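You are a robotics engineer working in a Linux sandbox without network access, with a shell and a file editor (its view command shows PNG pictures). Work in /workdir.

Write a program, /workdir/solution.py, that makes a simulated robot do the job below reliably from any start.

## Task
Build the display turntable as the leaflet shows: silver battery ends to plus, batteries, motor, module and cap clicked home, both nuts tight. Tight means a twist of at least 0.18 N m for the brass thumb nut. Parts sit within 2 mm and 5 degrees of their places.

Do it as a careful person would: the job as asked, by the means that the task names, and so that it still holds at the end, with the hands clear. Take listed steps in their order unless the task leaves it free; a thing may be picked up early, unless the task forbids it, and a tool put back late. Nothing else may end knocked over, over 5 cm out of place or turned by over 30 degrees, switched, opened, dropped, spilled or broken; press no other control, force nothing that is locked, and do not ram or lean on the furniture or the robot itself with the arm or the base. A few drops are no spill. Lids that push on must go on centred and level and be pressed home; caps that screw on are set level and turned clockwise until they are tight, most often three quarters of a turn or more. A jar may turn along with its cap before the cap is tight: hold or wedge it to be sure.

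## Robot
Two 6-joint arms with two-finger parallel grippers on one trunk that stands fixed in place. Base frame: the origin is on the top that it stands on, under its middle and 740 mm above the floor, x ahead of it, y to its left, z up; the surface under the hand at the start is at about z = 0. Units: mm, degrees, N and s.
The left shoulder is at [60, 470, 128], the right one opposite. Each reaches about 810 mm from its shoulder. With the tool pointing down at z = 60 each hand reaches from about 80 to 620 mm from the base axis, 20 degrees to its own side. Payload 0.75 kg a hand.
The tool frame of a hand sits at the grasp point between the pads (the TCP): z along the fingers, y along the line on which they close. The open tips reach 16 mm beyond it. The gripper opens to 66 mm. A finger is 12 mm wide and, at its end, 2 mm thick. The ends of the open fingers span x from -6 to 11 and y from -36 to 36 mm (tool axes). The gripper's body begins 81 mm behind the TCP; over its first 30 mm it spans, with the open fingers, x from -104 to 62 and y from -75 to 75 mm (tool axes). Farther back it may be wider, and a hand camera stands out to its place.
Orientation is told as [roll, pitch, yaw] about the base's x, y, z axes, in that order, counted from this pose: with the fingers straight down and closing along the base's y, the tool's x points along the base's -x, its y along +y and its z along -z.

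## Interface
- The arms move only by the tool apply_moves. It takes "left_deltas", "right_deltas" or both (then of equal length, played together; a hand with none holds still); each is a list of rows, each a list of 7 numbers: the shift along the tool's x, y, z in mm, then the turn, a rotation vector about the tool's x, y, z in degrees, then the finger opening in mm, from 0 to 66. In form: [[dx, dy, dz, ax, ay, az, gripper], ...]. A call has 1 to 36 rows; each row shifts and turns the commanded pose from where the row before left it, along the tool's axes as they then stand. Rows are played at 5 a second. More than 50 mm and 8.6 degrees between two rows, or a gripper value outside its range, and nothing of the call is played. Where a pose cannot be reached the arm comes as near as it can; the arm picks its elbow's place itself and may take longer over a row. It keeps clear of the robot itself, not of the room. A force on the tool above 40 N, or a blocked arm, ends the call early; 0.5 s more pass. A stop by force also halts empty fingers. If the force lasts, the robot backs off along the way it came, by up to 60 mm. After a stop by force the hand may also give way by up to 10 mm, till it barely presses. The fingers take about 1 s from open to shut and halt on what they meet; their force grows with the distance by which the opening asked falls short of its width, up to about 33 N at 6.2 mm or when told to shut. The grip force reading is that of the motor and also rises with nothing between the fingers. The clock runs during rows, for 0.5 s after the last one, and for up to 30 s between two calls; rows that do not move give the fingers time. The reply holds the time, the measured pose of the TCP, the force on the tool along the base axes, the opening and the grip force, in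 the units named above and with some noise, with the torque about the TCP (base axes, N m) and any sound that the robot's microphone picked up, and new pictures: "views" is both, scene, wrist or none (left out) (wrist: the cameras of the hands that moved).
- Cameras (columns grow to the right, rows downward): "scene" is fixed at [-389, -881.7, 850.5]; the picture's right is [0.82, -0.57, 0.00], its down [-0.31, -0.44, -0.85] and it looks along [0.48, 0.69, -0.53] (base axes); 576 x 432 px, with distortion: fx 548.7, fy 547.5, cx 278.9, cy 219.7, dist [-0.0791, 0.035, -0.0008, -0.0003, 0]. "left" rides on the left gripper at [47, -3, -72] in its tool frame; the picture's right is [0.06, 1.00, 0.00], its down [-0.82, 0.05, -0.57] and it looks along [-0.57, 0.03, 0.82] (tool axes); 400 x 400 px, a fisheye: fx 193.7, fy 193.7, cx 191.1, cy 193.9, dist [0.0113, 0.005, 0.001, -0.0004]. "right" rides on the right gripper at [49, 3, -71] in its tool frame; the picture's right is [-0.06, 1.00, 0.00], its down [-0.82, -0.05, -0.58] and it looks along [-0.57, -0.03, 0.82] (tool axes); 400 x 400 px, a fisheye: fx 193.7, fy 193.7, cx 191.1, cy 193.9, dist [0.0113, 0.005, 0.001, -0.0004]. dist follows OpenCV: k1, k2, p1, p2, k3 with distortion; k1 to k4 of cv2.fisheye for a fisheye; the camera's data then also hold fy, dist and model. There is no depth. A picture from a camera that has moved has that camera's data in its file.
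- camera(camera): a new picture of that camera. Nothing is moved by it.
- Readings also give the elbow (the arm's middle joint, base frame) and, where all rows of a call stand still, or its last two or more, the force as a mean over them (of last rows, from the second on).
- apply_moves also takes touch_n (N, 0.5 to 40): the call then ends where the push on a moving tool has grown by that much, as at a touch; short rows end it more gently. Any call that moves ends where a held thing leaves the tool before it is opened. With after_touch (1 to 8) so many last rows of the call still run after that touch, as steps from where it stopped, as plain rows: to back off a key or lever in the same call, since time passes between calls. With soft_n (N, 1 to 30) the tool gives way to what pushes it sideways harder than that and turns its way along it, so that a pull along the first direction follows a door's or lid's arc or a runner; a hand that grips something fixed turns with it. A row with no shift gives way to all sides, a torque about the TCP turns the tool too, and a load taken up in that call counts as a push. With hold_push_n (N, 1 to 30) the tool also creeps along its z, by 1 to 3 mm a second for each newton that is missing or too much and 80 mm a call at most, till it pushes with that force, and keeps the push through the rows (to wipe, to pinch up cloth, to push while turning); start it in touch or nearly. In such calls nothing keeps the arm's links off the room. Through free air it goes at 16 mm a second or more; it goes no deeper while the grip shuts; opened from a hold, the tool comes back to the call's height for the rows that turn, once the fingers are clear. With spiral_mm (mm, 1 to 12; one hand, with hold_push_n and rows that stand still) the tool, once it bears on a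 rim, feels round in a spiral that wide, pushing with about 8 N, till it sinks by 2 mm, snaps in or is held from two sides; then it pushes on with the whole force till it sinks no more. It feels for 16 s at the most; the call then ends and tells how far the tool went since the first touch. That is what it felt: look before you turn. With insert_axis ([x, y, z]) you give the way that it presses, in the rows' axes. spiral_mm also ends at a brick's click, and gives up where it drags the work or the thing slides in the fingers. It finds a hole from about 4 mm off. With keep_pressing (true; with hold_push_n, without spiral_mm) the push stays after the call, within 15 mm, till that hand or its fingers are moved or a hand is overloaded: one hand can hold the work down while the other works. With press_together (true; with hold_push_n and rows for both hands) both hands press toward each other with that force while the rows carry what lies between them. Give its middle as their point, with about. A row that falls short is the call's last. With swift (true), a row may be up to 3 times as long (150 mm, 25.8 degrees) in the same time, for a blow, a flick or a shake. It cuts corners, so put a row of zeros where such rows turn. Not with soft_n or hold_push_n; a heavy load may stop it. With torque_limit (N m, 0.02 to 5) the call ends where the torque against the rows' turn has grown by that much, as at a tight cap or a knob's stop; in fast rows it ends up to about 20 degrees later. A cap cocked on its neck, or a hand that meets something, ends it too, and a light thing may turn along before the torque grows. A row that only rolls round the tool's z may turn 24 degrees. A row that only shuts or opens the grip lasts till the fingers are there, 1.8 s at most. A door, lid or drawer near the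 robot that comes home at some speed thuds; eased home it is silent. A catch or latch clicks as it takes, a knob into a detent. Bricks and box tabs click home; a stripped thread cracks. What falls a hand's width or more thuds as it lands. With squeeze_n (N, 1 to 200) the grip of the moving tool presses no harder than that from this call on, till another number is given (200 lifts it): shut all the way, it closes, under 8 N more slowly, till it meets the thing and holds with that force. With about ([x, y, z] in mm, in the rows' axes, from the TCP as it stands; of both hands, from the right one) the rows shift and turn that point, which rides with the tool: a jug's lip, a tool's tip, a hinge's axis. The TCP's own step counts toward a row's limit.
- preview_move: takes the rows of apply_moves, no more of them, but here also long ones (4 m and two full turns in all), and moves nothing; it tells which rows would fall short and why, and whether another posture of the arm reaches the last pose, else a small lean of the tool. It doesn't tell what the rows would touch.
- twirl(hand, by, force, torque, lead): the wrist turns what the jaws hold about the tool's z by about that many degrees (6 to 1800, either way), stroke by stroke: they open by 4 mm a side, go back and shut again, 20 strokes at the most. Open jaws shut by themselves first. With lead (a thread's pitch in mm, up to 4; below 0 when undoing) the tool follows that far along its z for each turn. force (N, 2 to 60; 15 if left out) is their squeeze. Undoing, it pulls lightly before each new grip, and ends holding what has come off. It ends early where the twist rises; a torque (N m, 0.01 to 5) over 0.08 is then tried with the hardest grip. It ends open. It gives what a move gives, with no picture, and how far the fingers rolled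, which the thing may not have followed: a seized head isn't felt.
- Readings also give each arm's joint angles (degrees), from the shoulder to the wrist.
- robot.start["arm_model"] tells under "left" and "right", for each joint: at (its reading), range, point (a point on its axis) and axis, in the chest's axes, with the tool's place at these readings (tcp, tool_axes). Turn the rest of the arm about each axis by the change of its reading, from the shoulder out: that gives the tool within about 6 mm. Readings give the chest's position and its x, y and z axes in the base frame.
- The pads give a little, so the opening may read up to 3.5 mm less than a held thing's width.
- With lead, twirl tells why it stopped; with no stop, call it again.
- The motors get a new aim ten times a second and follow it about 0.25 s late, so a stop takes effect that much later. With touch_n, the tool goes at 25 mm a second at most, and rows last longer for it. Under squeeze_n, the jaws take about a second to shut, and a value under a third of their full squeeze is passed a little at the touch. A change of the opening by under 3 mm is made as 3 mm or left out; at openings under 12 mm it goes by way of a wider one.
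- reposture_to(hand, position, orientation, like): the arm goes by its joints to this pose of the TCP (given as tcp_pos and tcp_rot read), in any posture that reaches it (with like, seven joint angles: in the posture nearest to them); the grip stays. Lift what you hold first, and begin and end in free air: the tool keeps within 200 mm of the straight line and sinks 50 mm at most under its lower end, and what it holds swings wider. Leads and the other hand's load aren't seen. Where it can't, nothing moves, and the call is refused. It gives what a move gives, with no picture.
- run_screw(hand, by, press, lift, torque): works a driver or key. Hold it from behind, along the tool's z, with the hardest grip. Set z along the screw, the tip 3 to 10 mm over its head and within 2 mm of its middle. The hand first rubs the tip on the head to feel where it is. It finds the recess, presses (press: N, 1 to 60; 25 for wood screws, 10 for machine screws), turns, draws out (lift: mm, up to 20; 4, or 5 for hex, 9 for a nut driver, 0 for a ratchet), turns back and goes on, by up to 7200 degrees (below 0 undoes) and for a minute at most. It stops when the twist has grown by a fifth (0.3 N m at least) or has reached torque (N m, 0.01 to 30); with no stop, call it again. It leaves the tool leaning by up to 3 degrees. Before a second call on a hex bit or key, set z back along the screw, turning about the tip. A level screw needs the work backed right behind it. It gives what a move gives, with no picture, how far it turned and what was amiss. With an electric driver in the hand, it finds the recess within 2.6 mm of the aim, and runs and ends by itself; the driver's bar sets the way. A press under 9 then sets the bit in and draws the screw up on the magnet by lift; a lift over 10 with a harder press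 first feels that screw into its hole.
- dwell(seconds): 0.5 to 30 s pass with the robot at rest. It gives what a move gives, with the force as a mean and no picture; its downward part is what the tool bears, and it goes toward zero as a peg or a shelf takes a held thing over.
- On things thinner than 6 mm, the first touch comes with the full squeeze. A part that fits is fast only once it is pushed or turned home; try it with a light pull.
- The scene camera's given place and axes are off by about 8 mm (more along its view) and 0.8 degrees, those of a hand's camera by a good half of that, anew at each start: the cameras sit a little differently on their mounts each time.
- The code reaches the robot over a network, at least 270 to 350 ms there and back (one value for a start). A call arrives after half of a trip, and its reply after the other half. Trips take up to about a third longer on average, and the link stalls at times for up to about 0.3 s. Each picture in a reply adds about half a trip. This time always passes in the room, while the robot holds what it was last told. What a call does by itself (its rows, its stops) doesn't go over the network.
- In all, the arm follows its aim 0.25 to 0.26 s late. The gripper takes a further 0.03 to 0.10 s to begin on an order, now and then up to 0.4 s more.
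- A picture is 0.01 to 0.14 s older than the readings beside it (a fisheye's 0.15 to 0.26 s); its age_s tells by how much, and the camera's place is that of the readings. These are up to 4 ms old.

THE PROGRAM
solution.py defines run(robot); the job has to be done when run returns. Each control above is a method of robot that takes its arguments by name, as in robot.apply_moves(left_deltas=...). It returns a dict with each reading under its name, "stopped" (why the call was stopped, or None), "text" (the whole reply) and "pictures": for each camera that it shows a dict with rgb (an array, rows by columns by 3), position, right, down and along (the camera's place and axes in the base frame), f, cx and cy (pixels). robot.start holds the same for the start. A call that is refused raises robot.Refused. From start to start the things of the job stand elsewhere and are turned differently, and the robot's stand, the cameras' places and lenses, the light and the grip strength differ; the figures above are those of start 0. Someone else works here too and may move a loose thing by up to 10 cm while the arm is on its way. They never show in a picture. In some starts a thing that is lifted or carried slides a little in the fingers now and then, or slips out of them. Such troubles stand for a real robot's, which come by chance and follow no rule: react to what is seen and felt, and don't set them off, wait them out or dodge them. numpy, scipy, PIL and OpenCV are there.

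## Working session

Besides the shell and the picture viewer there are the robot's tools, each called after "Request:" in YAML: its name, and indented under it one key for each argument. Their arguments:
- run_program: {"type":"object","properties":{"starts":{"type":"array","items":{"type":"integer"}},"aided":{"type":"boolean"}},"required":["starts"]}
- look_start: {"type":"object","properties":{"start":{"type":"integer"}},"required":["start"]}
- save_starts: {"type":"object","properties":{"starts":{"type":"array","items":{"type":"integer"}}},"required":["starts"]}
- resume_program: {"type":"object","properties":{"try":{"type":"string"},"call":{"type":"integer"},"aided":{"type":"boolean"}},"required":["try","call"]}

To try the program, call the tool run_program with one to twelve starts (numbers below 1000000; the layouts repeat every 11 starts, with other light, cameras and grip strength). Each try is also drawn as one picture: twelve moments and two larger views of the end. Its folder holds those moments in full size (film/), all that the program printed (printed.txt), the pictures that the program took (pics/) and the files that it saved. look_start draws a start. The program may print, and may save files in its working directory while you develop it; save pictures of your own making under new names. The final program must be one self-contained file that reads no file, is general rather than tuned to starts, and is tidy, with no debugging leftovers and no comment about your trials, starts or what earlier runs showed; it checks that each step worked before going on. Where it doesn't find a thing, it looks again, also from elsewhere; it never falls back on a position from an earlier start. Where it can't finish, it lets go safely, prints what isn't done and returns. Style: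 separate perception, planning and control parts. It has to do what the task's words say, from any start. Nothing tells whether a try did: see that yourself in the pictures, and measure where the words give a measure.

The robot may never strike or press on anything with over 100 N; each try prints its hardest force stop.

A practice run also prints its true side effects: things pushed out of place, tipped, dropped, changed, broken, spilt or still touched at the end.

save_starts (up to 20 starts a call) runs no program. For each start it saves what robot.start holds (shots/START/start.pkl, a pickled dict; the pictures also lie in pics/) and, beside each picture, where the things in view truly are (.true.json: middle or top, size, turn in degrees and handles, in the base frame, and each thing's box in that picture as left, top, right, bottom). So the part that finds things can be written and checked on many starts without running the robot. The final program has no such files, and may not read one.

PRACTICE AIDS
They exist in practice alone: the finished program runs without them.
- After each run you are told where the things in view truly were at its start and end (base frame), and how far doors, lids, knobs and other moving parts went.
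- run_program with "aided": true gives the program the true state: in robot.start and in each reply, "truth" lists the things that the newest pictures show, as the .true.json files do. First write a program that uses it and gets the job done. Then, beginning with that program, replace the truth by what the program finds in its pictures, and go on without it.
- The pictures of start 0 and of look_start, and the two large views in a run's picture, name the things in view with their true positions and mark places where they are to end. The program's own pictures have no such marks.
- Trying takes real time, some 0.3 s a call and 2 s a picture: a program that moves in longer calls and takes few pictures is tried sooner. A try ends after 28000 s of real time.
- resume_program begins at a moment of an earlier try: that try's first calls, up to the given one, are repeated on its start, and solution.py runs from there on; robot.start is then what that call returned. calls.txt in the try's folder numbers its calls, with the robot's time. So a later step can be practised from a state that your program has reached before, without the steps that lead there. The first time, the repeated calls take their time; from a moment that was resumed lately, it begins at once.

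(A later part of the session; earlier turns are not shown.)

```bash
cd /workdir && cat src/35_finding.py src/60_crew.py
```

```text
# Large parts first, since they explain what would pass for small ones; look-alikes together.
SEARCH_ORDER = [(PLATTER,), (RED,), (BLUE,), (PLATE,), (WHITE,), (BATTERY,), (MODULE,),
                (YELLOW, NUT, MOTOR), (CAP, BALL)]
CLOSE_RANGE = 115.0


@dataclass
class Blob:
    """A patch of paint in a picture."""
    picture: Picture
    point: np.ndarray
    strength: float

    def at_height(self, height):
        eye = self.picture.eye
        return eye + (self.point - eye) * (height - eye[2]) / (self.point[2] - eye[2])

    def shows_any(self, things):
        """Whether the line of sight to the blob meets one of these things."""
        line = self.at_height(np.arange(-4.0, self.picture.eye[2], 2)[:, None])
        return any(shape.distance(carry(inverse(frame), line)).min() < 3 for shape, frame in things)


def find_blobs(picture, kind, height=16.0):
    """Patches of the paint and the size that a kind of part has."""
    above = picture.eye[2] - height
    scale = max(above / 170, kind.patch / 9)
    points, pixels = picture.plan(picture.eye, [2.6 * above] * 2, height, scale)
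    paint = picture.paint(kind.paint, pixels) * picture.shows(pixels)
    radius = kind.patch / scale
    inner = cv2.GaussianBlur(np.float32(paint), (0, 0), 0.5 * radius)
    around = [cv2.warpAffine(inner, np.c_[np.eye(2), 1.8 * radius * way[:2]], inner.shape[::-1])
              for way in circle(8)]
    strength = inner - np.max([a + b for a, b in zip(around[:4], around[4:])], 0) / 2
    peaks = (inner == cv2.dilate(inner, np.ones((2 * int(radius) + 1,) * 2))) & (strength > 0.25)
    return [Blob(picture, point, float(value)) for point, value in zip(points[peaks], strength[peaks])]


def likeness(kind, frame, picture, paints=None):
    """How well the picture shows a kind's paints where they would be: up to 1."""
    value, from_below = 1.0, carry(inverse(frame), picture.eye)[2] < kind.height
    for paint in paints or kind.spots:
        pixels = picture.project(carry(frame, kind.spots[paint]))[None]
        shown = picture.shows(pixels)
        share = picture.paint(paint, pixels)[shown].mean() if shown.any() else 0.25
        value *= max(0.4 + 0.6 * min(share / 0.65, 1), 0.8 * from_below)
    return value


def doubt(kind, across, along, tilt, yaw):
    """The spread for a fit of a kind of part; turns that do not show get none."""
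    return (across, across, along, 0.01 if kind in (BATTERY, BALL) else tilt,
            0.01 if kind is BALL else tilt, 0.01 if kind.symmetry == 24 else yaw)


def unrolled(kind, rotation):
    """A battery's roll about its own axis means nothing, so its y is taken to be level."""
    axis = rotation[:, 0]
    return turn(Z * heading(axis)) @ turn(Y * (angle_between(axis, Z) - 90)) if kind is BATTERY else rotation


def rest_poses(workplace, kind, blob):
    """Poses in which a part may stand if that blob is its patch, each with how unsure it is.

    A part stands upright, or leans on the mat's edge.
    """
    patch = kind.patch_middle
    yaws = [0] if kind.is_round else range(0, 360, 24)

    def resting(rotation, floor):
        rotation = unrolled(kind, rotation)
        lowest = (kind.shape.skin @ rotation[2]).min() if rotation[2, 2] < 0.9999 else 0
        return pose(rotation, blob.at_height(floor - lowest + rotation[2] @ patch) - rotation @ patch)

    local = carry(inverse(workplace.mat), blob.point)[:2]
    beyond = abs(local) - BOARD_SIZE / 2
    floors = [floor for floor, sign in ((BOARD_TOP, 1), (0.0, -1)) if sign * beyond.max() < 14]
    poses = [(resting(turn(Z * yaw), floor), doubt(kind, 4, 1.5, 0.3, 12))
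             for floor in floors for yaw in yaws]
    for axis in (0, 1):
        if -10 < beyond[axis] < kind.radius + 10 and beyond[1 - axis] < kind.radius and kind is not BALL:
            hinge = np.cross(Z, workplace.mat[:3, axis] * np.sign(local[axis]))
            steepest = min(np.arcsin(min(BOARD_TOP / (0.85 * kind.radius), 1)) / RAD, 52)
            for tilt in np.arange(steepest, 0.4 * steepest, -13):
                poses += [(resting(turn(hinge * tilt) @ turn(Z * yaw), 0.0), doubt(kind, 4, 2, 7, 12))
                          for yaw in yaws]
    return poses


def search_reaches(kind, point, picture):
    """How far in pixels each round of a fit looks for the edges of a part that is about at that point."""
    pixel = length(point - picture.eye) / picture.focal[0]
    return np.clip(np.array([4, 3, 2, 1.4, 1, 0.8]) * np.clip(kind.patch / 12 / pixel, 0.4, 1.6), 0.8, 7)


def footing(workplace, kind, frame, is_level):
    """How well the ground would bear a part at that pose: up to 1."""
    touch = ramp(abs(workplace.from_ground(carry(frame, kind.shape.skin)).min()), 9, 3.5)
    return touch * (0.6 + 0.4 * ramp(abs(workplace.from_ground(frame[None, :3, 3])[0]), 6, 3) if is_level else 0.93)


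def recognise(workplace, kind, blob, pictures):
    """The part of that kind whose pose best explains a blob."""
    poses = rest_poses(workplace, kind, blob)
    looks = [likeness(kind, guess, blob.picture) for guess, _ in poses]
    parts = []
    for (guess, spread), look in zip(poses, looks):
        if look > max(looks) - 0.25 or kind.is_round:
            fit = fit_shape(kind.shape, guess, pictures, spread, search_reaches(kind, blob.point, blob.picture))
            score = fit.score * max(likeness(kind, fit.pose, picture) for picture in pictures)
            score *= ramp(blob.strength, -0.1, 0.55) * footing(workplace, kind, fit.pose, tilt_of(guess) < 1)
            parts.append(Part(kind, fit.pose, score))
    return max(parts, key=lambda part: part.score)


def sight(workplace, kind, pictures, known, spot):
    """Parts of one kind that pictures seem to show, apart from the known things."""
    blobs = [blob for picture in pictures for blob in find_blobs(picture, kind)
             if workplace.could_lie_at(blob.point)
             and (spot is None or length((blob.point - spot)[:2]) < CLOSE_RANGE)]
    blobs.sort(key=lambda blob: -blob.strength / length(blob.point - blob.picture.eye))
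    tried, parts = [], []
    for blob in blobs:
        again = sum(length(blob.point - point) < kind.patch + 6 for point in tried)
        if again < 2 and len(tried) < (20 if kind is BALL else 10) and not blob.shows_any(known):
            tried.append(blob.point)
            parts.append(recognise(workplace, kind, blob, [blob.picture] if spot is None else pictures))
    return [part for part in parts if part.score > 0.35]


def take_stock(workplace, pictures, kinds, spot=None):
    """The loose parts of these kinds that pictures show.

    Pictures that one arm took of one spot are used together; else each is judged by itself.
    """
    found, unjudged = [], list(SEARCH_ORDER)
    for group in SEARCH_ORDER:
        unjudged.remove(group)
        if set(group) & set(kinds):
            later = [kind for other in unjudged if set(other) & set(kinds) for kind in other]
            others = [part for part in workplace.loose if part.kind not in (*group, *later)]
            known = workplace.assembly() + workplace.furniture() + [
                (part.kind.shape, part.pose) for part in others + found]
            parts = [part for kind in group if workplace.needed(kind)
                     for part in sight(workplace, kind, pictures, known, spot)]
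            for part in sorted(parts, key=lambda part: -part.score):
                if not any(part.overlaps(other) for other in found if other.kind in group):
                    found.append(part)
    return found


def unexplained_patches(workplace, kind, pictures):
    """Points clear of known things at which two pictures show a kind's paint, with those pictures.

    The plainest come first.
    """
    blobs = [blob for picture in pictures for height in (16.0, 60.0) if picture.eye[2] > height + 60
             for blob in find_blobs(picture, kind, height)]
    lines = [blob.at_height(np.arange(0.0, 125)[:, None]) for blob in blobs]
    patches = []
    for (a, line), (b, other) in itertools.combinations(zip(blobs, lines), 2):
        apart = np.linalg.norm(line - other, axis=1)
        point = (line + other)[apart.argmin()] / 2
        if (apart.min() < 3 + 0.3 * kind.patch and workplace.could_lie_at(point)
                and angle_between(point - a.picture.eye, point - b.picture.eye) > 12
                and workplace.room(point[None])[0] > 0):
            farthest = max(length(point - blob.picture.eye) for blob in (a, b))
            patches.append((a.strength * b.strength / farthest, point, [a.picture, b.picture]))
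    chosen = []
    for _, point, views in sorted(patches, key=lambda patch: -patch[0]):
        if all(length(point - other) > kind.patch + 6 for other, _ in chosen):
            chosen.append((point, views))
    return chosen


def attitudes(kind):
    """Rotations in which a fallen part may lie, evenly spread. Only small parts turn over."""
    step = np.clip(400 / kind.radius, 9, 22.5)
    for tilt in np.arange(0, 1 if kind is BALL else 181 if kind.radius < 20 else 37, step):
        for way in np.linspace(0, 360, max(round(360 / step * np.sin(tilt * RAD)), 1), endpoint=False):
            for yaw in [0] if kind.is_round else range(0, 360, 24):
                yield unrolled(kind, turn(Z * way) @ turn(Y * tilt) @ turn(Z * yaw))


def find_strays(workplace, kind, pictures, spot=None):
    """A list with a part that has fallen over or onto something, or an empty one. This search is slow."""
    patches = [(point, views) for point, views in unexplained_patches(workplace, kind, pictures)
               if spot is None or length((point - spot)[:2]) < CLOSE_RANGE]
    parts, spread = [], doubt(kind, 5, 5, 9, 12)
    for point, views in patches[:3] or ([] if spot is None else [(spot, pictures)]):
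        reaches = search_reaches(kind, point, views[0])

        def judged(guess, reaches):
            fit = fit_shape(kind.shape, guess, views, spread, reaches, workplace.assembly())
            sunk = np.mean(workplace.distance(carry(fit.pose, kind.shape.skin)) < -2.5)
            looks = np.mean([likeness(kind, fit.pose, view) for view in views])
            return Part(kind, fit.pose, fit.score * looks * ramp(sunk, 0.3, 0.05) * ramp(fit.points, 20, 50))

        middles = [(rotation, kind.patch_middle if rotation[2, 2] > 0.5 else kind.height / 2 * Z)
                   for rotation in attitudes(kind)]
        rough = [judged(pose(rotation, point - rotation @ middle), reaches[:3:2]) for rotation, middle in middles]
        parts += [judged(part.pose, reaches) for part in sorted(rough, key=lambda part: -part.score)[:12]]
    log("  strays", [(p.position.round().tolist(), round(tilt_of(p.pose)), round(p.score, 2)) for p in sorted(parts, key=lambda part: -part.score)[:3]])
    return sorted((part for part in parts if part.score > 0.4), key=lambda part: part.score)[-1:]


def track(part, picture, between_fingers=False):
    """Brings a part's pose up to date; tells whether the picture shows it about where it was.

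    Between the fingers it may be too dark or hidden for that, and a faint sign of it will do.
    """
    fit = fit_shape(part.kind.shape, part.pose, [picture], doubt(part.kind, 2.5, 0.4, 0.6, 5))
    score = fit.score * (0.8 if part.has_tumbled else likeness(part.kind, fit.pose, picture, [part.kind.paint]))
    log("  track", gap(part.pose, fit.pose), fit.score, score, fit.points)
    found = score > 0.28 and length(gap(part.pose, fit.pose)[:3]) < 4
    if found:
        part.pose = fit.pose
    return found or (between_fingers and (fit.score > 0.2 or fit.points < 25))


def shows_hole(part, picture):
    """Whether a picture shows a hole in the middle of a part's underside."""
    place = fit_shape(part.kind.shape, part.pose, [picture], (2, 2, 2, 4, 1, 0.01)).pose
    grey = picture.rgb.mean(2, dtype=np.float32)
    inner, outer = (cv2.remap(grey, np.float32(picture.project(carry(place, points))[None]), None, cv2.INTER_LINEAR)
                    for points in (np.vstack([r * circle(12) for r in (0, 1.2, 2.4, 3.6)]), 7 * circle(24)))
    log("  hole", inner.min(), np.percentile(outer, (10, 30, 50)))
    return inner.min() < 0.8 * np.percentile(outer, 30)


def squared_up(kind, held):
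    """A part's pose in the hand once the closing jaws have brought it into line."""
    closing = held[1, :3]
    rotation = held[:3, :3] @ turn_between(kind.face(closing), closing)
    middle = carry(inverse(held), Fingers.PAD) * Z
    return pose(rotation, carry(held, middle) * (X + Z) - rotation @ middle)


def fit_in_hand(kind, held, pictures, spread, starts, reaches=(2.5, 2, 1.4, 1, 0.8)):
    """The best fit of a part between the jaws, from these shifts (x, z) of a pose in the hand."""
    views, pads = [picture.from_hand() for picture in pictures], shift(*Fingers.PAD)
    return max((fit_shape(kind.marks or kind.shape, held, views, spread, reaches,
                          start=shift(x, 0, z) @ held, pivot=pads) for x, z in starts),
               key=lambda fit: fit.score)


def find_grasp(kind, expected, pictures):
    """How a part sits between the jaws that have just closed on it."""
    swing = 0.1 if kind.marks else 1
    return fit_in_hand(kind, expected, pictures, (1, 0.3, 0.5, swing / 2, swing, swing),
                       [(0, 0), (2, 0), (-2, 0)]).pose


def find_slide(kind, held, pictures):
    """The new pose of a part that has slid along the fingers or swung between them, or None."""
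    if kind is BALL:  # it mirrors whatever is near, and its seat is wide
        return None
    firm = fit_in_hand(kind, held, pictures, (0.05, 0.05, 0.05, 0.05, 0.05, 0.05), [(0, 0)], (0.8,))
    slid = fit_in_hand(kind, held, pictures, (0.3, 0.2, 4, 0.1, 0.1 if kind.marks else 8, 0.3),
                       [(0, z) for z in (0, 2.5, 5, 7.5, -3)])
    way = gap(held, slid.pose)
    log("  inhand", way, firm.score, slid.score)
    clearly = slid.score > max(firm.score + 0.14, 0.4) and (length(way[:3]) > 1.5 or length(way[3:]) > 4)
    return slid.pose if clearly else None


def refit_chassis(workplace, pictures, hiders=()):
    """The fit of the chassis to newer pictures, from where it was."""
    shape, place = workplace.landmark()
    hiders = [*(thing for thing in workplace.assembly() if thing[0] is not shape), *hiders]
    fit = fit_shape(shape, place, pictures, (2, 2, 0.3, 0.1, 0.1, 1 if shape is not PLATTER.shape else 0.1),
                    hiders=hiders)
    log("  chassis", gap(place, fit.pose), fit.score, fit.points)
    fit.pose = levelled(fit.pose @ inverse(place) @ workplace.chassis)
    return fit


def find_in_seat(workplace, kind, seat, pictures, play):
    """The fit of a part that should be in its seat, or over it by up to some play."""
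    place = workplace.chassis @ seat
    fit = max((fit_shape(kind.shape, moved(place, up * Z), pictures, doubt(kind, 2, 2, 3, 4),
                         hiders=workplace.assembly()) for up in np.arange(0, play + 1, 3)),
              key=lambda fit: fit.score)
    log("  seated", gap(place, fit.pose), fit.score, max(likeness(kind, fit.pose, p) for p in pictures), fit.points)
    return fit


def square_turn(square, frame, pictures):
    """How a square is turned on a round part that is at that pose."""
    fits = [fit_shape(square, frame @ spin(yaw), pictures, (1, 1, 1, 0.3, 0.3, 10), (2, 1.4, 1, 0.8))
            for yaw in range(0, 90, 15)]
    log("  square", [(round(f.score, 2), round(heading(f.pose[:3, 0]) % 90, 1)) for f in fits])
    return spin(heading((inverse(frame) @ max(fits, key=lambda fit: fit.score).pose)[:3, 0]))
class Crew:
    """Both arms in the workplace: one works while the other keeps out of its way."""

    def __init__(self, robot):
        self.arms = [Arm(robot, side) for side in ("left", "right")]
        self.workplace = None

    def nearest(self, point):
        return min(self.arms, key=lambda arm: length(point - arm.chain.shoulder))

    def get_clear(self, arm, opening):
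        """Lifts a hand till it is in free air, with its fingers as they are and at that opening."""
        widest = max(opening, arm.width)
        heights = np.arange(0, 121, 15)
        height = next((up for up in heights if loaded_clearance(
            self.workplace, arm, moved(arm.hand, up * Z), widest) > (4 if arm.knows_aim else 15)), heights[-1])
        if height:
            arm.rise(height)
        if not arm.knows_aim:
            arm.reposture(arm.aim)

    def move(self, arm, goal, opening=None, look=False):
        opening = arm.opening if opening is None else opening
        self.get_clear(arm, opening)
        return arm.follow(plan_travel(self.workplace, arm, goal, opening), opening, look)

    def park(self, arm):
        if length((arm.hand - rest_pose(arm))[:3, 3]) > 50:
            self.move(arm, rest_pose(arm))

    def travel(self, arm, goal, opening=None, look=False):
        for other in self.arms:
            if other is not arm:
                self.park(other)
        return self.move(arm, goal, opening, look)

    def view(self, arm, point, offset, roll, lean=(0, 0, 0)):
        """A list with a picture of a point, or an empty one if the arm cannot get there."""
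        hand = viewpoint(self.workplace, arm, point, np.array(offset, float), roll, np.array(lean, float))
        try:
            return [] if hand is None else [self.travel(arm, hand, 66, look=True)]
        except Trouble as trouble:
            log("  no view", trouble)
            return []

    def close_views(self, arm, point, distance):
        """Pictures of a point from two sides, with the hand about so far from it."""
        roll = np.clip(roll_of(arm, arm.hand), -90, 90)
        offsets = [(30, 0, distance), (0, 0, distance - 15)] if distance > 100 else [(0, 0, distance), (10, 0, distance - 15)]
        pictures = self.view(arm, point, offsets[0], roll)
        for side in (-np.copysign(1, roll), np.copysign(1, roll)):
            if len(pictures) < 2:
                pictures += self.view(arm, point, offsets[1], roll + 85 * side)
        if not pictures:
            raise Trouble(f"the {arm.side} arm gets no view of {point.round()}")
        return pictures


class Scout:
    """Takes the cameras round the workplace and keeps the knowledge of it up to date."""

    # Views of the chassis that tell most about an arm: roll, distance and lean.
    CALIBRATION_VIEWS = [(0, 150, (0, 0, 0)), (70, 140, (0, 0, 0)), (140, 140, (0, 0, 0)),
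                         (30, 170, (0, 14, 0)), (0, 130, (20, 0, 0)), (0, 130, (-20, 0, 0)),
                         (-30, 120, (0, -24, 0)), (-70, 140, (0, 0, 0)), (-140, 140, (0, 0, 0))]

    def __init__(self, crew):
        self.crew = crew
        self.staggers = itertools.cycle((0.0, 1.0, -1.0, 0.5))

    @property
    def workplace(self):
        return self.crew.workplace

    def get_bearings(self):
        """Calibrates both arms on the chassis and gives them one frame."""
        left, right = self.crew.arms
        for arm in (left, right):
            self._learn_fingers(arm, arm.picture())
            arm.reposture(arm.solve(rest_pose(arm)))
        for arm in (right, left):
            self._calibrate(arm)
        right.chain.relocate(left.calibration.chassis @ inverse(right.calibration.chassis))

    @staticmethod
    def _learn_fingers(arm, picture):
        fit = find_fingers(picture)
        if fit:
            arm.calibration.add_fingers(picture, fit)
            arm.calibration.solve()

    def _calibrate(self, arm):
        calibration, side = arm.calibration, np.sign(arm.chain.shoulder[1])
        self._learn_fingers(arm, arm.play([], 66, still=3, look=True))
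        for x, y in ((340, 90), (330, 20), (260, 60), (400, 160), (260, 160)):
            hand = aimed(arm, np.array([x, y * side, BOARD_TOP]), (35, 0, 200), 25 * side)
            while arm.chain.stretch(hand) > 0.97:
                hand = moved(hand, -10 * outward(arm, hand[:3, 3]))
            picture = arm.go(hand, look=True)
            fit = search_chassis(picture, chassis_guesses(picture))
            if fit:
                break
        else:
            raise Trouble(f"the {arm.side} hand's camera does not find the chassis")
        calibration.add_chassis(picture, fit)
        calibration.solve()
        for roll, distance, lean in self.CALIBRATION_VIEWS:
            self.crew.workplace = Workplace(calibration.chassis)
            for picture in self.crew.view(arm, carry(calibration.chassis, DECK * Z), (35, 0, distance), roll, lean):
                if not calibration.finger_views:
                    self._learn_fingers(arm, picture)
                    picture.locate(calibration)
                fit = (search_chassis(picture, [calibration.chassis])
                       or search_chassis(picture, chassis_guesses(picture)))
                if fit:
                    calibration.add_chassis(picture, fit)
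                    calibration.solve()
        log("calibrated", arm.side, calibration.values, len(calibration.chassis_views), len(calibration.finger_views))
        if len(calibration.chassis_views) < 4 or not calibration.finger_views:
            raise Trouble(f"the {arm.side} arm could not be calibrated")
        self.crew.workplace = Workplace(calibration.chassis)
        if arm.side == "right":
            self.crew.park(arm)

    def survey(self):
        """Looks over the whole bench for the parts that are still needed; returns the pictures."""
        stagger = next(self.staggers)
        points, pictures = survey_points(self.workplace, stagger), []
        for arm in self.crew.arms:
            share = [point for point in points if self.crew.nearest(point) is arm]
            for point in share[::1 if arm.side == "left" else -1]:
                pictures += self.crew.view(arm, point, (20, 0, 155), 60 * stagger)
        self.workplace.loose = []
        self.workplace.note(take_stock(self.workplace, pictures, [kind for kind, _ in LEAFLET]))
        log("SURVEY", len(pictures), [(p.kind.name, p.position.round().tolist(), round(p.score, 2)) for p in self.workplace.loose])
        return pictures

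    def hunt(self, kind):
        """Searches the whole bench for a kind of part, however it lies."""
        pictures = self.survey()
        if not self.workplace.candidates(kind):
            self.workplace.note(find_strays(self.workplace, kind, pictures))

    def look_around(self, kind, point):
        """Searches the surroundings of a point for a kind of part, however it lies."""
        arm, pictures = self.crew.nearest(point), []
        for roll in (-110, 0, 110):
            pictures += self.crew.view(arm, point, (-10, 0, 125), roll)
        self.workplace.note(take_stock(self.workplace, pictures, [kind]))
        if sum(part.score > 0.45 for part in self.workplace.candidates(kind)) < self.workplace.needed(kind):
            self.workplace.note(find_strays(self.workplace, kind, pictures, point))

    def inspect(self, arm, part):
        """Takes a close look at a part and its neighbours; returns the part as it is now."""
        workplace, kind, spot = self.workplace, part.kind, part.middle
        pictures = self.crew.close_views(arm, part.position + kind.height * Z, kind.viewing_distance)
        kinds = {other.kind for other in workplace.loose if length(other.middle - spot) < 220}
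        found = take_stock(workplace, pictures, kinds, spot)
        log("  inspect", arm.side, [(p.kind.name, p.position.round(1).tolist(), round(tilt_of(p.pose)), round(p.score, 2)) for p in found])

        def is_it(other):
            return other.kind is kind and length((other.middle - spot)[:2]) < 30

        workplace.forget(part)
        workplace.note([other for other in found if not is_it(other)])
        same = list(filter(is_it, found))
        score = max((other.score for other in same), default=0)
        if score < 0.55 and not (same and kind is BALL):
            same += [stray for stray in find_strays(workplace, kind, pictures, spot) if stray.score > score + 0.06]
        best = max(same, key=lambda other: other.score, default=None)
        if best:
            workplace.note([best])
        elif not any(other.kind is kind or other.overlaps(part) for other in found) and part.score > 0.45:
            self.look_around(kind, spot)
        if not best or not is_it(best):
            raise Trouble(f"the {kind.name} is not where it was seen")
        if kind is PLATTER:
            best.pose = best.pose @ square_turn(SQUARE_HOLE, best.pose, pictures)
        if kind is CAP and best.has_tumbled:
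            self._tell_ends(arm, best, pictures)
        return best

    def _tell_ends(self, arm, part, pictures):
        """Finds out which end of a part that has tumbled is the underside."""
        reverse, away = shift(0, 0, part.kind.height) @ pose(turn(X * 180)), outward(arm, part.position)
        if tilt_of(part.pose) < 115:
            part.pose = part.pose @ reverse if part.pose[:3, 2] @ away < 0 else part.pose
            pictures = self.crew.view(arm, part.position, (-25, 0, 35), wrap(heading(part.pose[:3, 2]) - heading(away)))
        if not any(shows_hole(part, picture) for picture in pictures):
            part.pose = part.pose @ reverse

    def check_chassis(self, pictures, hiders=()):
        """Follows small shifts of the chassis; tells whether it may still be about where it was."""
        fit = refit_chassis(self.workplace, pictures, hiders)
        if fit.score > 0.42 and fit.points > 120:
            self.workplace.move_chassis(fit.pose)
        return fit.score > 0.22 or fit.points < 200

    def find_chassis_again(self):
        centre = carry(self.workplace.chassis, DECK * Z)
        for picture in self.crew.view(self.crew.nearest(centre), centre, (35, 0, 190), 0):
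            fit = search_chassis(picture, [self.workplace.chassis, *chassis_guesses(picture)])
            if fit:
                self.workplace.move_chassis(levelled(fit.pose))

    def seat_error(self, arm, kind, seat, play=0.0):
        """The six-vector by which a part is off its seat, or None if a close look does not show it there.

        `play` is how far over the seat it may stand.
        """
        top = carry(self.workplace.chassis @ seat, kind.height * Z)
        pictures = self.crew.close_views(arm, top, kind.viewing_distance)
        if not kind.is_large:
            self.check_chassis(pictures, [(kind.shape, self.workplace.chassis @ seat)])
        fit = find_in_seat(self.workplace, kind, seat, pictures, play)
        return gap(self.workplace.chassis @ seat, fit.pose) if fit.score > 0.3 else None

    def shaft_turn(self):
        """How the square that takes the platter is turned on the chassis."""
        gear = next(part for part in self.workplace.built if part.kind is RED)
        top = carry(gear.pose, 48 * Z)
        pictures = self.crew.close_views(self.crew.nearest(top), top, 32)
        self.check_chassis(pictures)
        square = gear.pose @ square_turn(SQUARE_SHAFT, gear.pose, pictures)
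        return spin(heading((inverse(self.workplace.chassis) @ square)[:3, 0]))
```

```bash
cd /workdir && awk '/^STEP 3/{on=1} /^STEP 4/{on=0} on' runs/038_start43/out.txt | cut -c1-220; sed -n 195,215p runs/038_start43/calls.txt | cut -c1-200
```

```text
STEP 3 motor call 158 sim 404.50 wall 238.48 cpu 27.32
  inspect left [('motor', [306.1, 153.0, 9.0], 0, np.float64(0.52)), ('ball', [228.6, 105.9, 10.2], 0, np.float64(0.63)), ('ball', [265.4, 100.6, 10.1], 0, np.float64(0.59))]
  strays [([306.0, 153.0, 8.0], 2, np.float64(0.48)), ([306.0, 152.0, 8.0], 2, np.float64(0.44)), ([306.0, 153.0, 8.0], 2, np.float64(0.44))]
PLAN motor left 1.09 (7.0, 25) None
  track [-0.44 -0.09  0.04  0.35  0.14  0.  ] 0.54 0.54 125
     glide [-0.23 -0.98 13.04] [-0.05 -0.13 -0.18] [ 0.5 -1.2  2.9] 0 
     glide [-0.23 -0.47 11.05] [-0.04 -0.13 -0.18] [ 1.  -1.1  3. ] 0 
     glide [-0.04  0.13  9.15] [-0.05 -0.13 -0.28] [-0.1 -2.3  3. ] 0 
     glide [0.05 0.06 6.96] [ 0.03 -0.07 -0.28] [-0.3 -0.6  3.8] 0 
     glide [-0.34  0.46  4.17] [-0.04 -0.13 -0.27] [ 0.1 -0.6  2.3] 0 
     glide [-0.05  0.38  2.27] [ 0.03 -0.07 -0.27] [ 0.  -0.7  2.1] 0 
     glide [ 0.06 -0.12 -0.42] [-0.04 -0.14 -0.27] [ 1.  -1.2  2.8] 0 
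  track [ 0.03  0.41  0.06  0.58  0.27 -0.  ] 0.47 0.47 117
  miss [-0.09  0.22 -0.68] [ 0.41 -1.08  2.79]
  closed 24.50 [ 1.28 -1.23  4.23]
  inhand [ 0.18  0.05 -0.46  0.08  0.06 -0.01] 0.43 0.43
    pic 175 held [ 3.58 -0.03 27.88] tilt 1.14 w 24.50 [([279.0, -52.0, 78.0], 3)] 
  chassis [ 0.06 -0.45  0.01 -0.04  0.   -0.1 ] 0.62 386
     glide [ 1.03  0.86 23.17] [-0.07  0.01  0.16] [-0.3  1.7  1.9] 0 
     glide [ 1.21 -0.15 21.37] [-0.29  0.05  0.13] [ 1.4 -2.1  3.2] 0 
     glide [ 0.91 -0.64 19.17] [-0.29  0.05  0.23] [ 1.  -2.5  3. ] 0 
     glide [-0.43  0.32 14.97] [-0.23  0.13  0.14] [ 1.8 -2.8  2.1] 0 
     glide [-0.39  0.2  12.57] [-0.29  0.05  0.14] [ 0.7 -2.7  2.3] 0 
     glide [-1.21  2.18  8.39] [0.24 0.27 0.09] [-3.4  7.6  0.3] 0 
  at [-1.21  2.18  8.39]
     glide [-0.5   0.33 21.07] [-0.15  0.07  0.25] [ 1.2 -1.1  0.8] 0 
     glide [-0.36 -0.19 19.37] [-0.21 -0.01  0.25] [ 1.1 -2.6  2.3] 0 
     glide [-1.19  1.66 13.79] [0.46 0.24 0.21] [-2.5  8.8 -0.3] 0 
     glide [-0.85  1.33  9.9 ] [0.8  0.36 0.24] [-4.8 12.8 -1.8] 0 
  at [-0.85  1.33  9.9 ]
     glide [-0.82  2.64 18.99] [0.88 0.31 0.15] [-4.7 10.8 -0.1] 0 
     glide [-0.61  1.57 17.29] [0.74 0.28 0.04] [-4.6  9.4  0.2] 0 
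     glide [-0.22  0.85 13.39] [0.88 0.3  0.05] [-4.6 12.1 -0.9] 0 
     glide [-0.12  0.06 10.59] [0.88 0.3  0.05] [-4.2 10.1 -0.8] 0 
  at [-0.12  0.06 10.59]
     glide [ 0.04 -0.01  9.  ] [0.94 0.38 0.05] [-3.6 11.   0. ] 0 
     glide [ 0.61 -1.85  9.08] [0.46 0.24 0.01] [0.4 2.1 0.4] 0.89 
     glide [ 0.96 -2.74  8.98] [ 0.26  0.14 -0.  ] [0.1 2.2 1.1] 1.58 
     glide [ 1.28 -3.88  8.27] [-0.02  0.09 -0.13] [ 1.  -1.7  2.7] 1.68 
     glide [ 1.28 -3.88  8.07] [-0.01  0.09 -0.03] [-0.1 -0.6  5.8] 2.28 
  down 8.07 
     push 6.00 [ 1.52 -4.11  7.97] [-0.07  0.01 -0.13] [-2.2  4.5  5.1] 
     push 11.00 [ 1.62 -4.21  7.77] [-0.07  0.01 -0.13] [ 3.  -5.8 14.6] 
     push 16.00 [ 1.06 -3.44  6.68] [ 0.26  0.14 -0.1 ] [ 0.5  0.7 15.9] 
     push 16.00 [ 0.96 -3.23  6.58] [ 0.26  0.14 -0.1 ] [ 2.9 -5.9 17.8] 
     push 21.00 [ 0.67 -2.69  5.88] [ 0.12  0.11 -0.11] [ 3.5 -7.8 22.4] 
     push 26.00 [-0.38 -1.43  3.79] [0.22 0.41 0.07] [ 1.8 -3.3 25.3] 
  !! 206 ['stopped in row 2 (left hand): the force on the tool passed its limit at 40 N (the readings are from after the stop); the commanded pose is now the measured one'] [270.75 -50.04  44.52] 24.10
  chassis [ 0.04 -0.03  0.1  -0.02  0.01  0.08] 0.67 940
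  seated [ 0.34 -0.49 -6.75 -4.19 -4.27 -0.03] 0.43 0.27732933 170
     glide [-2.25 -1.12 22.22] [ 0.04  0.01 -0.05] [ 1.3 -4.1  2.5] 0 
     glide [-0.54 -1.05 21.52] [-0.05 -0.03  0.15] [-0.4 -2.8  2.3] 0.29 
     glide [ 0.04 -0.21 17.73] [0.04 0.01 0.25] [ 0.2 -3.2  3.3] 0 
     glide [ 0.25 -0.43 16.22] [-0.05 -0.03  0.25] [ 0.8 -0.7  3.5] 0 
     glide [ 0.03  0.62 11.73] [0.04 0.01 0.16] [ 1.6 -2.2  2.6] 0 
     glide [-0.27  0.53  9.63] [0.04 0.01 0.16] [-0.1 -0.3  2.5] 0 
     glide [-0.15  0.2   9.33] [-0.05 -0.03  0.16] [ 1.9 -1.3  2.3] 0.69 
     glide [-0.37  1.15  5.73] [0.04 0.01 0.16] [-0.1  0.5  2.8] 0 
     glide [-0.06  0.73  4.23] [-0.05 -0.03  0.16] [ 0.3 -2.   2.5] 0 
     glide [-0.16  0.33  2.03] [-0.05 -0.03  0.17] [ 0.3 -1.6  2.3] 0 
     glide [-0.37  0.58 -1.76] [0.04 0.01 0.17] [ 0.2 -2.5  3.2] 0 
     glide [-0.36  0.45 -2.17] [-0.05 -0.03  0.17] [ 0.9 -1.5  2.6] 0.09 
     glide [-0.16 -0.15 -2.97] [-0.05 -0.03  0.17] [-0.4 -1.7  3.5] 0 
     push 6.00 [-1.59  3.64 -9.1 ] [0.87 0.38 0.17] [ 0.9 -3.   2.3] 
  chassis [ 0.11 -0.02  0.04 -0.04 -0.01  0.02] 0.67 1073
  seated [-1.11  1.13 -5.51  0.81  0.72 -0.01] 0.33 0.26576525 176
  chassis [ 0.05  0.11 -0.09 -0.03 -0.02  0.09] 0.65 1020
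  seated [-0.24 -0.58 -7.43 -4.5  -0.9  -0.  ] 0.40 0.26833954 166
NOT SEATED?
  strays [([193.0, -116.0, 38.0], 137, np.float64(0.3)), ([190.0, -117.0, 34.0], 133, np.float64(0.28)), ([191.0, -116.0, 35.0], 136, np.float64(0.27))]
195 471.5 s apply_moves
196 472.8 s apply_moves
197 474.0 s apply_moves
198 475.2 s apply_moves
199 476.5 s apply_moves
200 477.7 s apply_moves
201 479.0 s apply_moves
202 480.2 s apply_moves
203 481.4 s apply_moves
204 482.7 s apply_moves
205 483.9 s apply_moves
206 485.1 s apply_moves
207 486.3 s apply_moves
208 487.7 s apply_moves
209 489.6 s apply_moves
210 490.6 s reposture_to
211 492.5 s apply_moves
212 498.1 s apply_moves
213 502.0 s apply_moves
214 503.7 s apply_moves
215 505.0 s apply_moves
```

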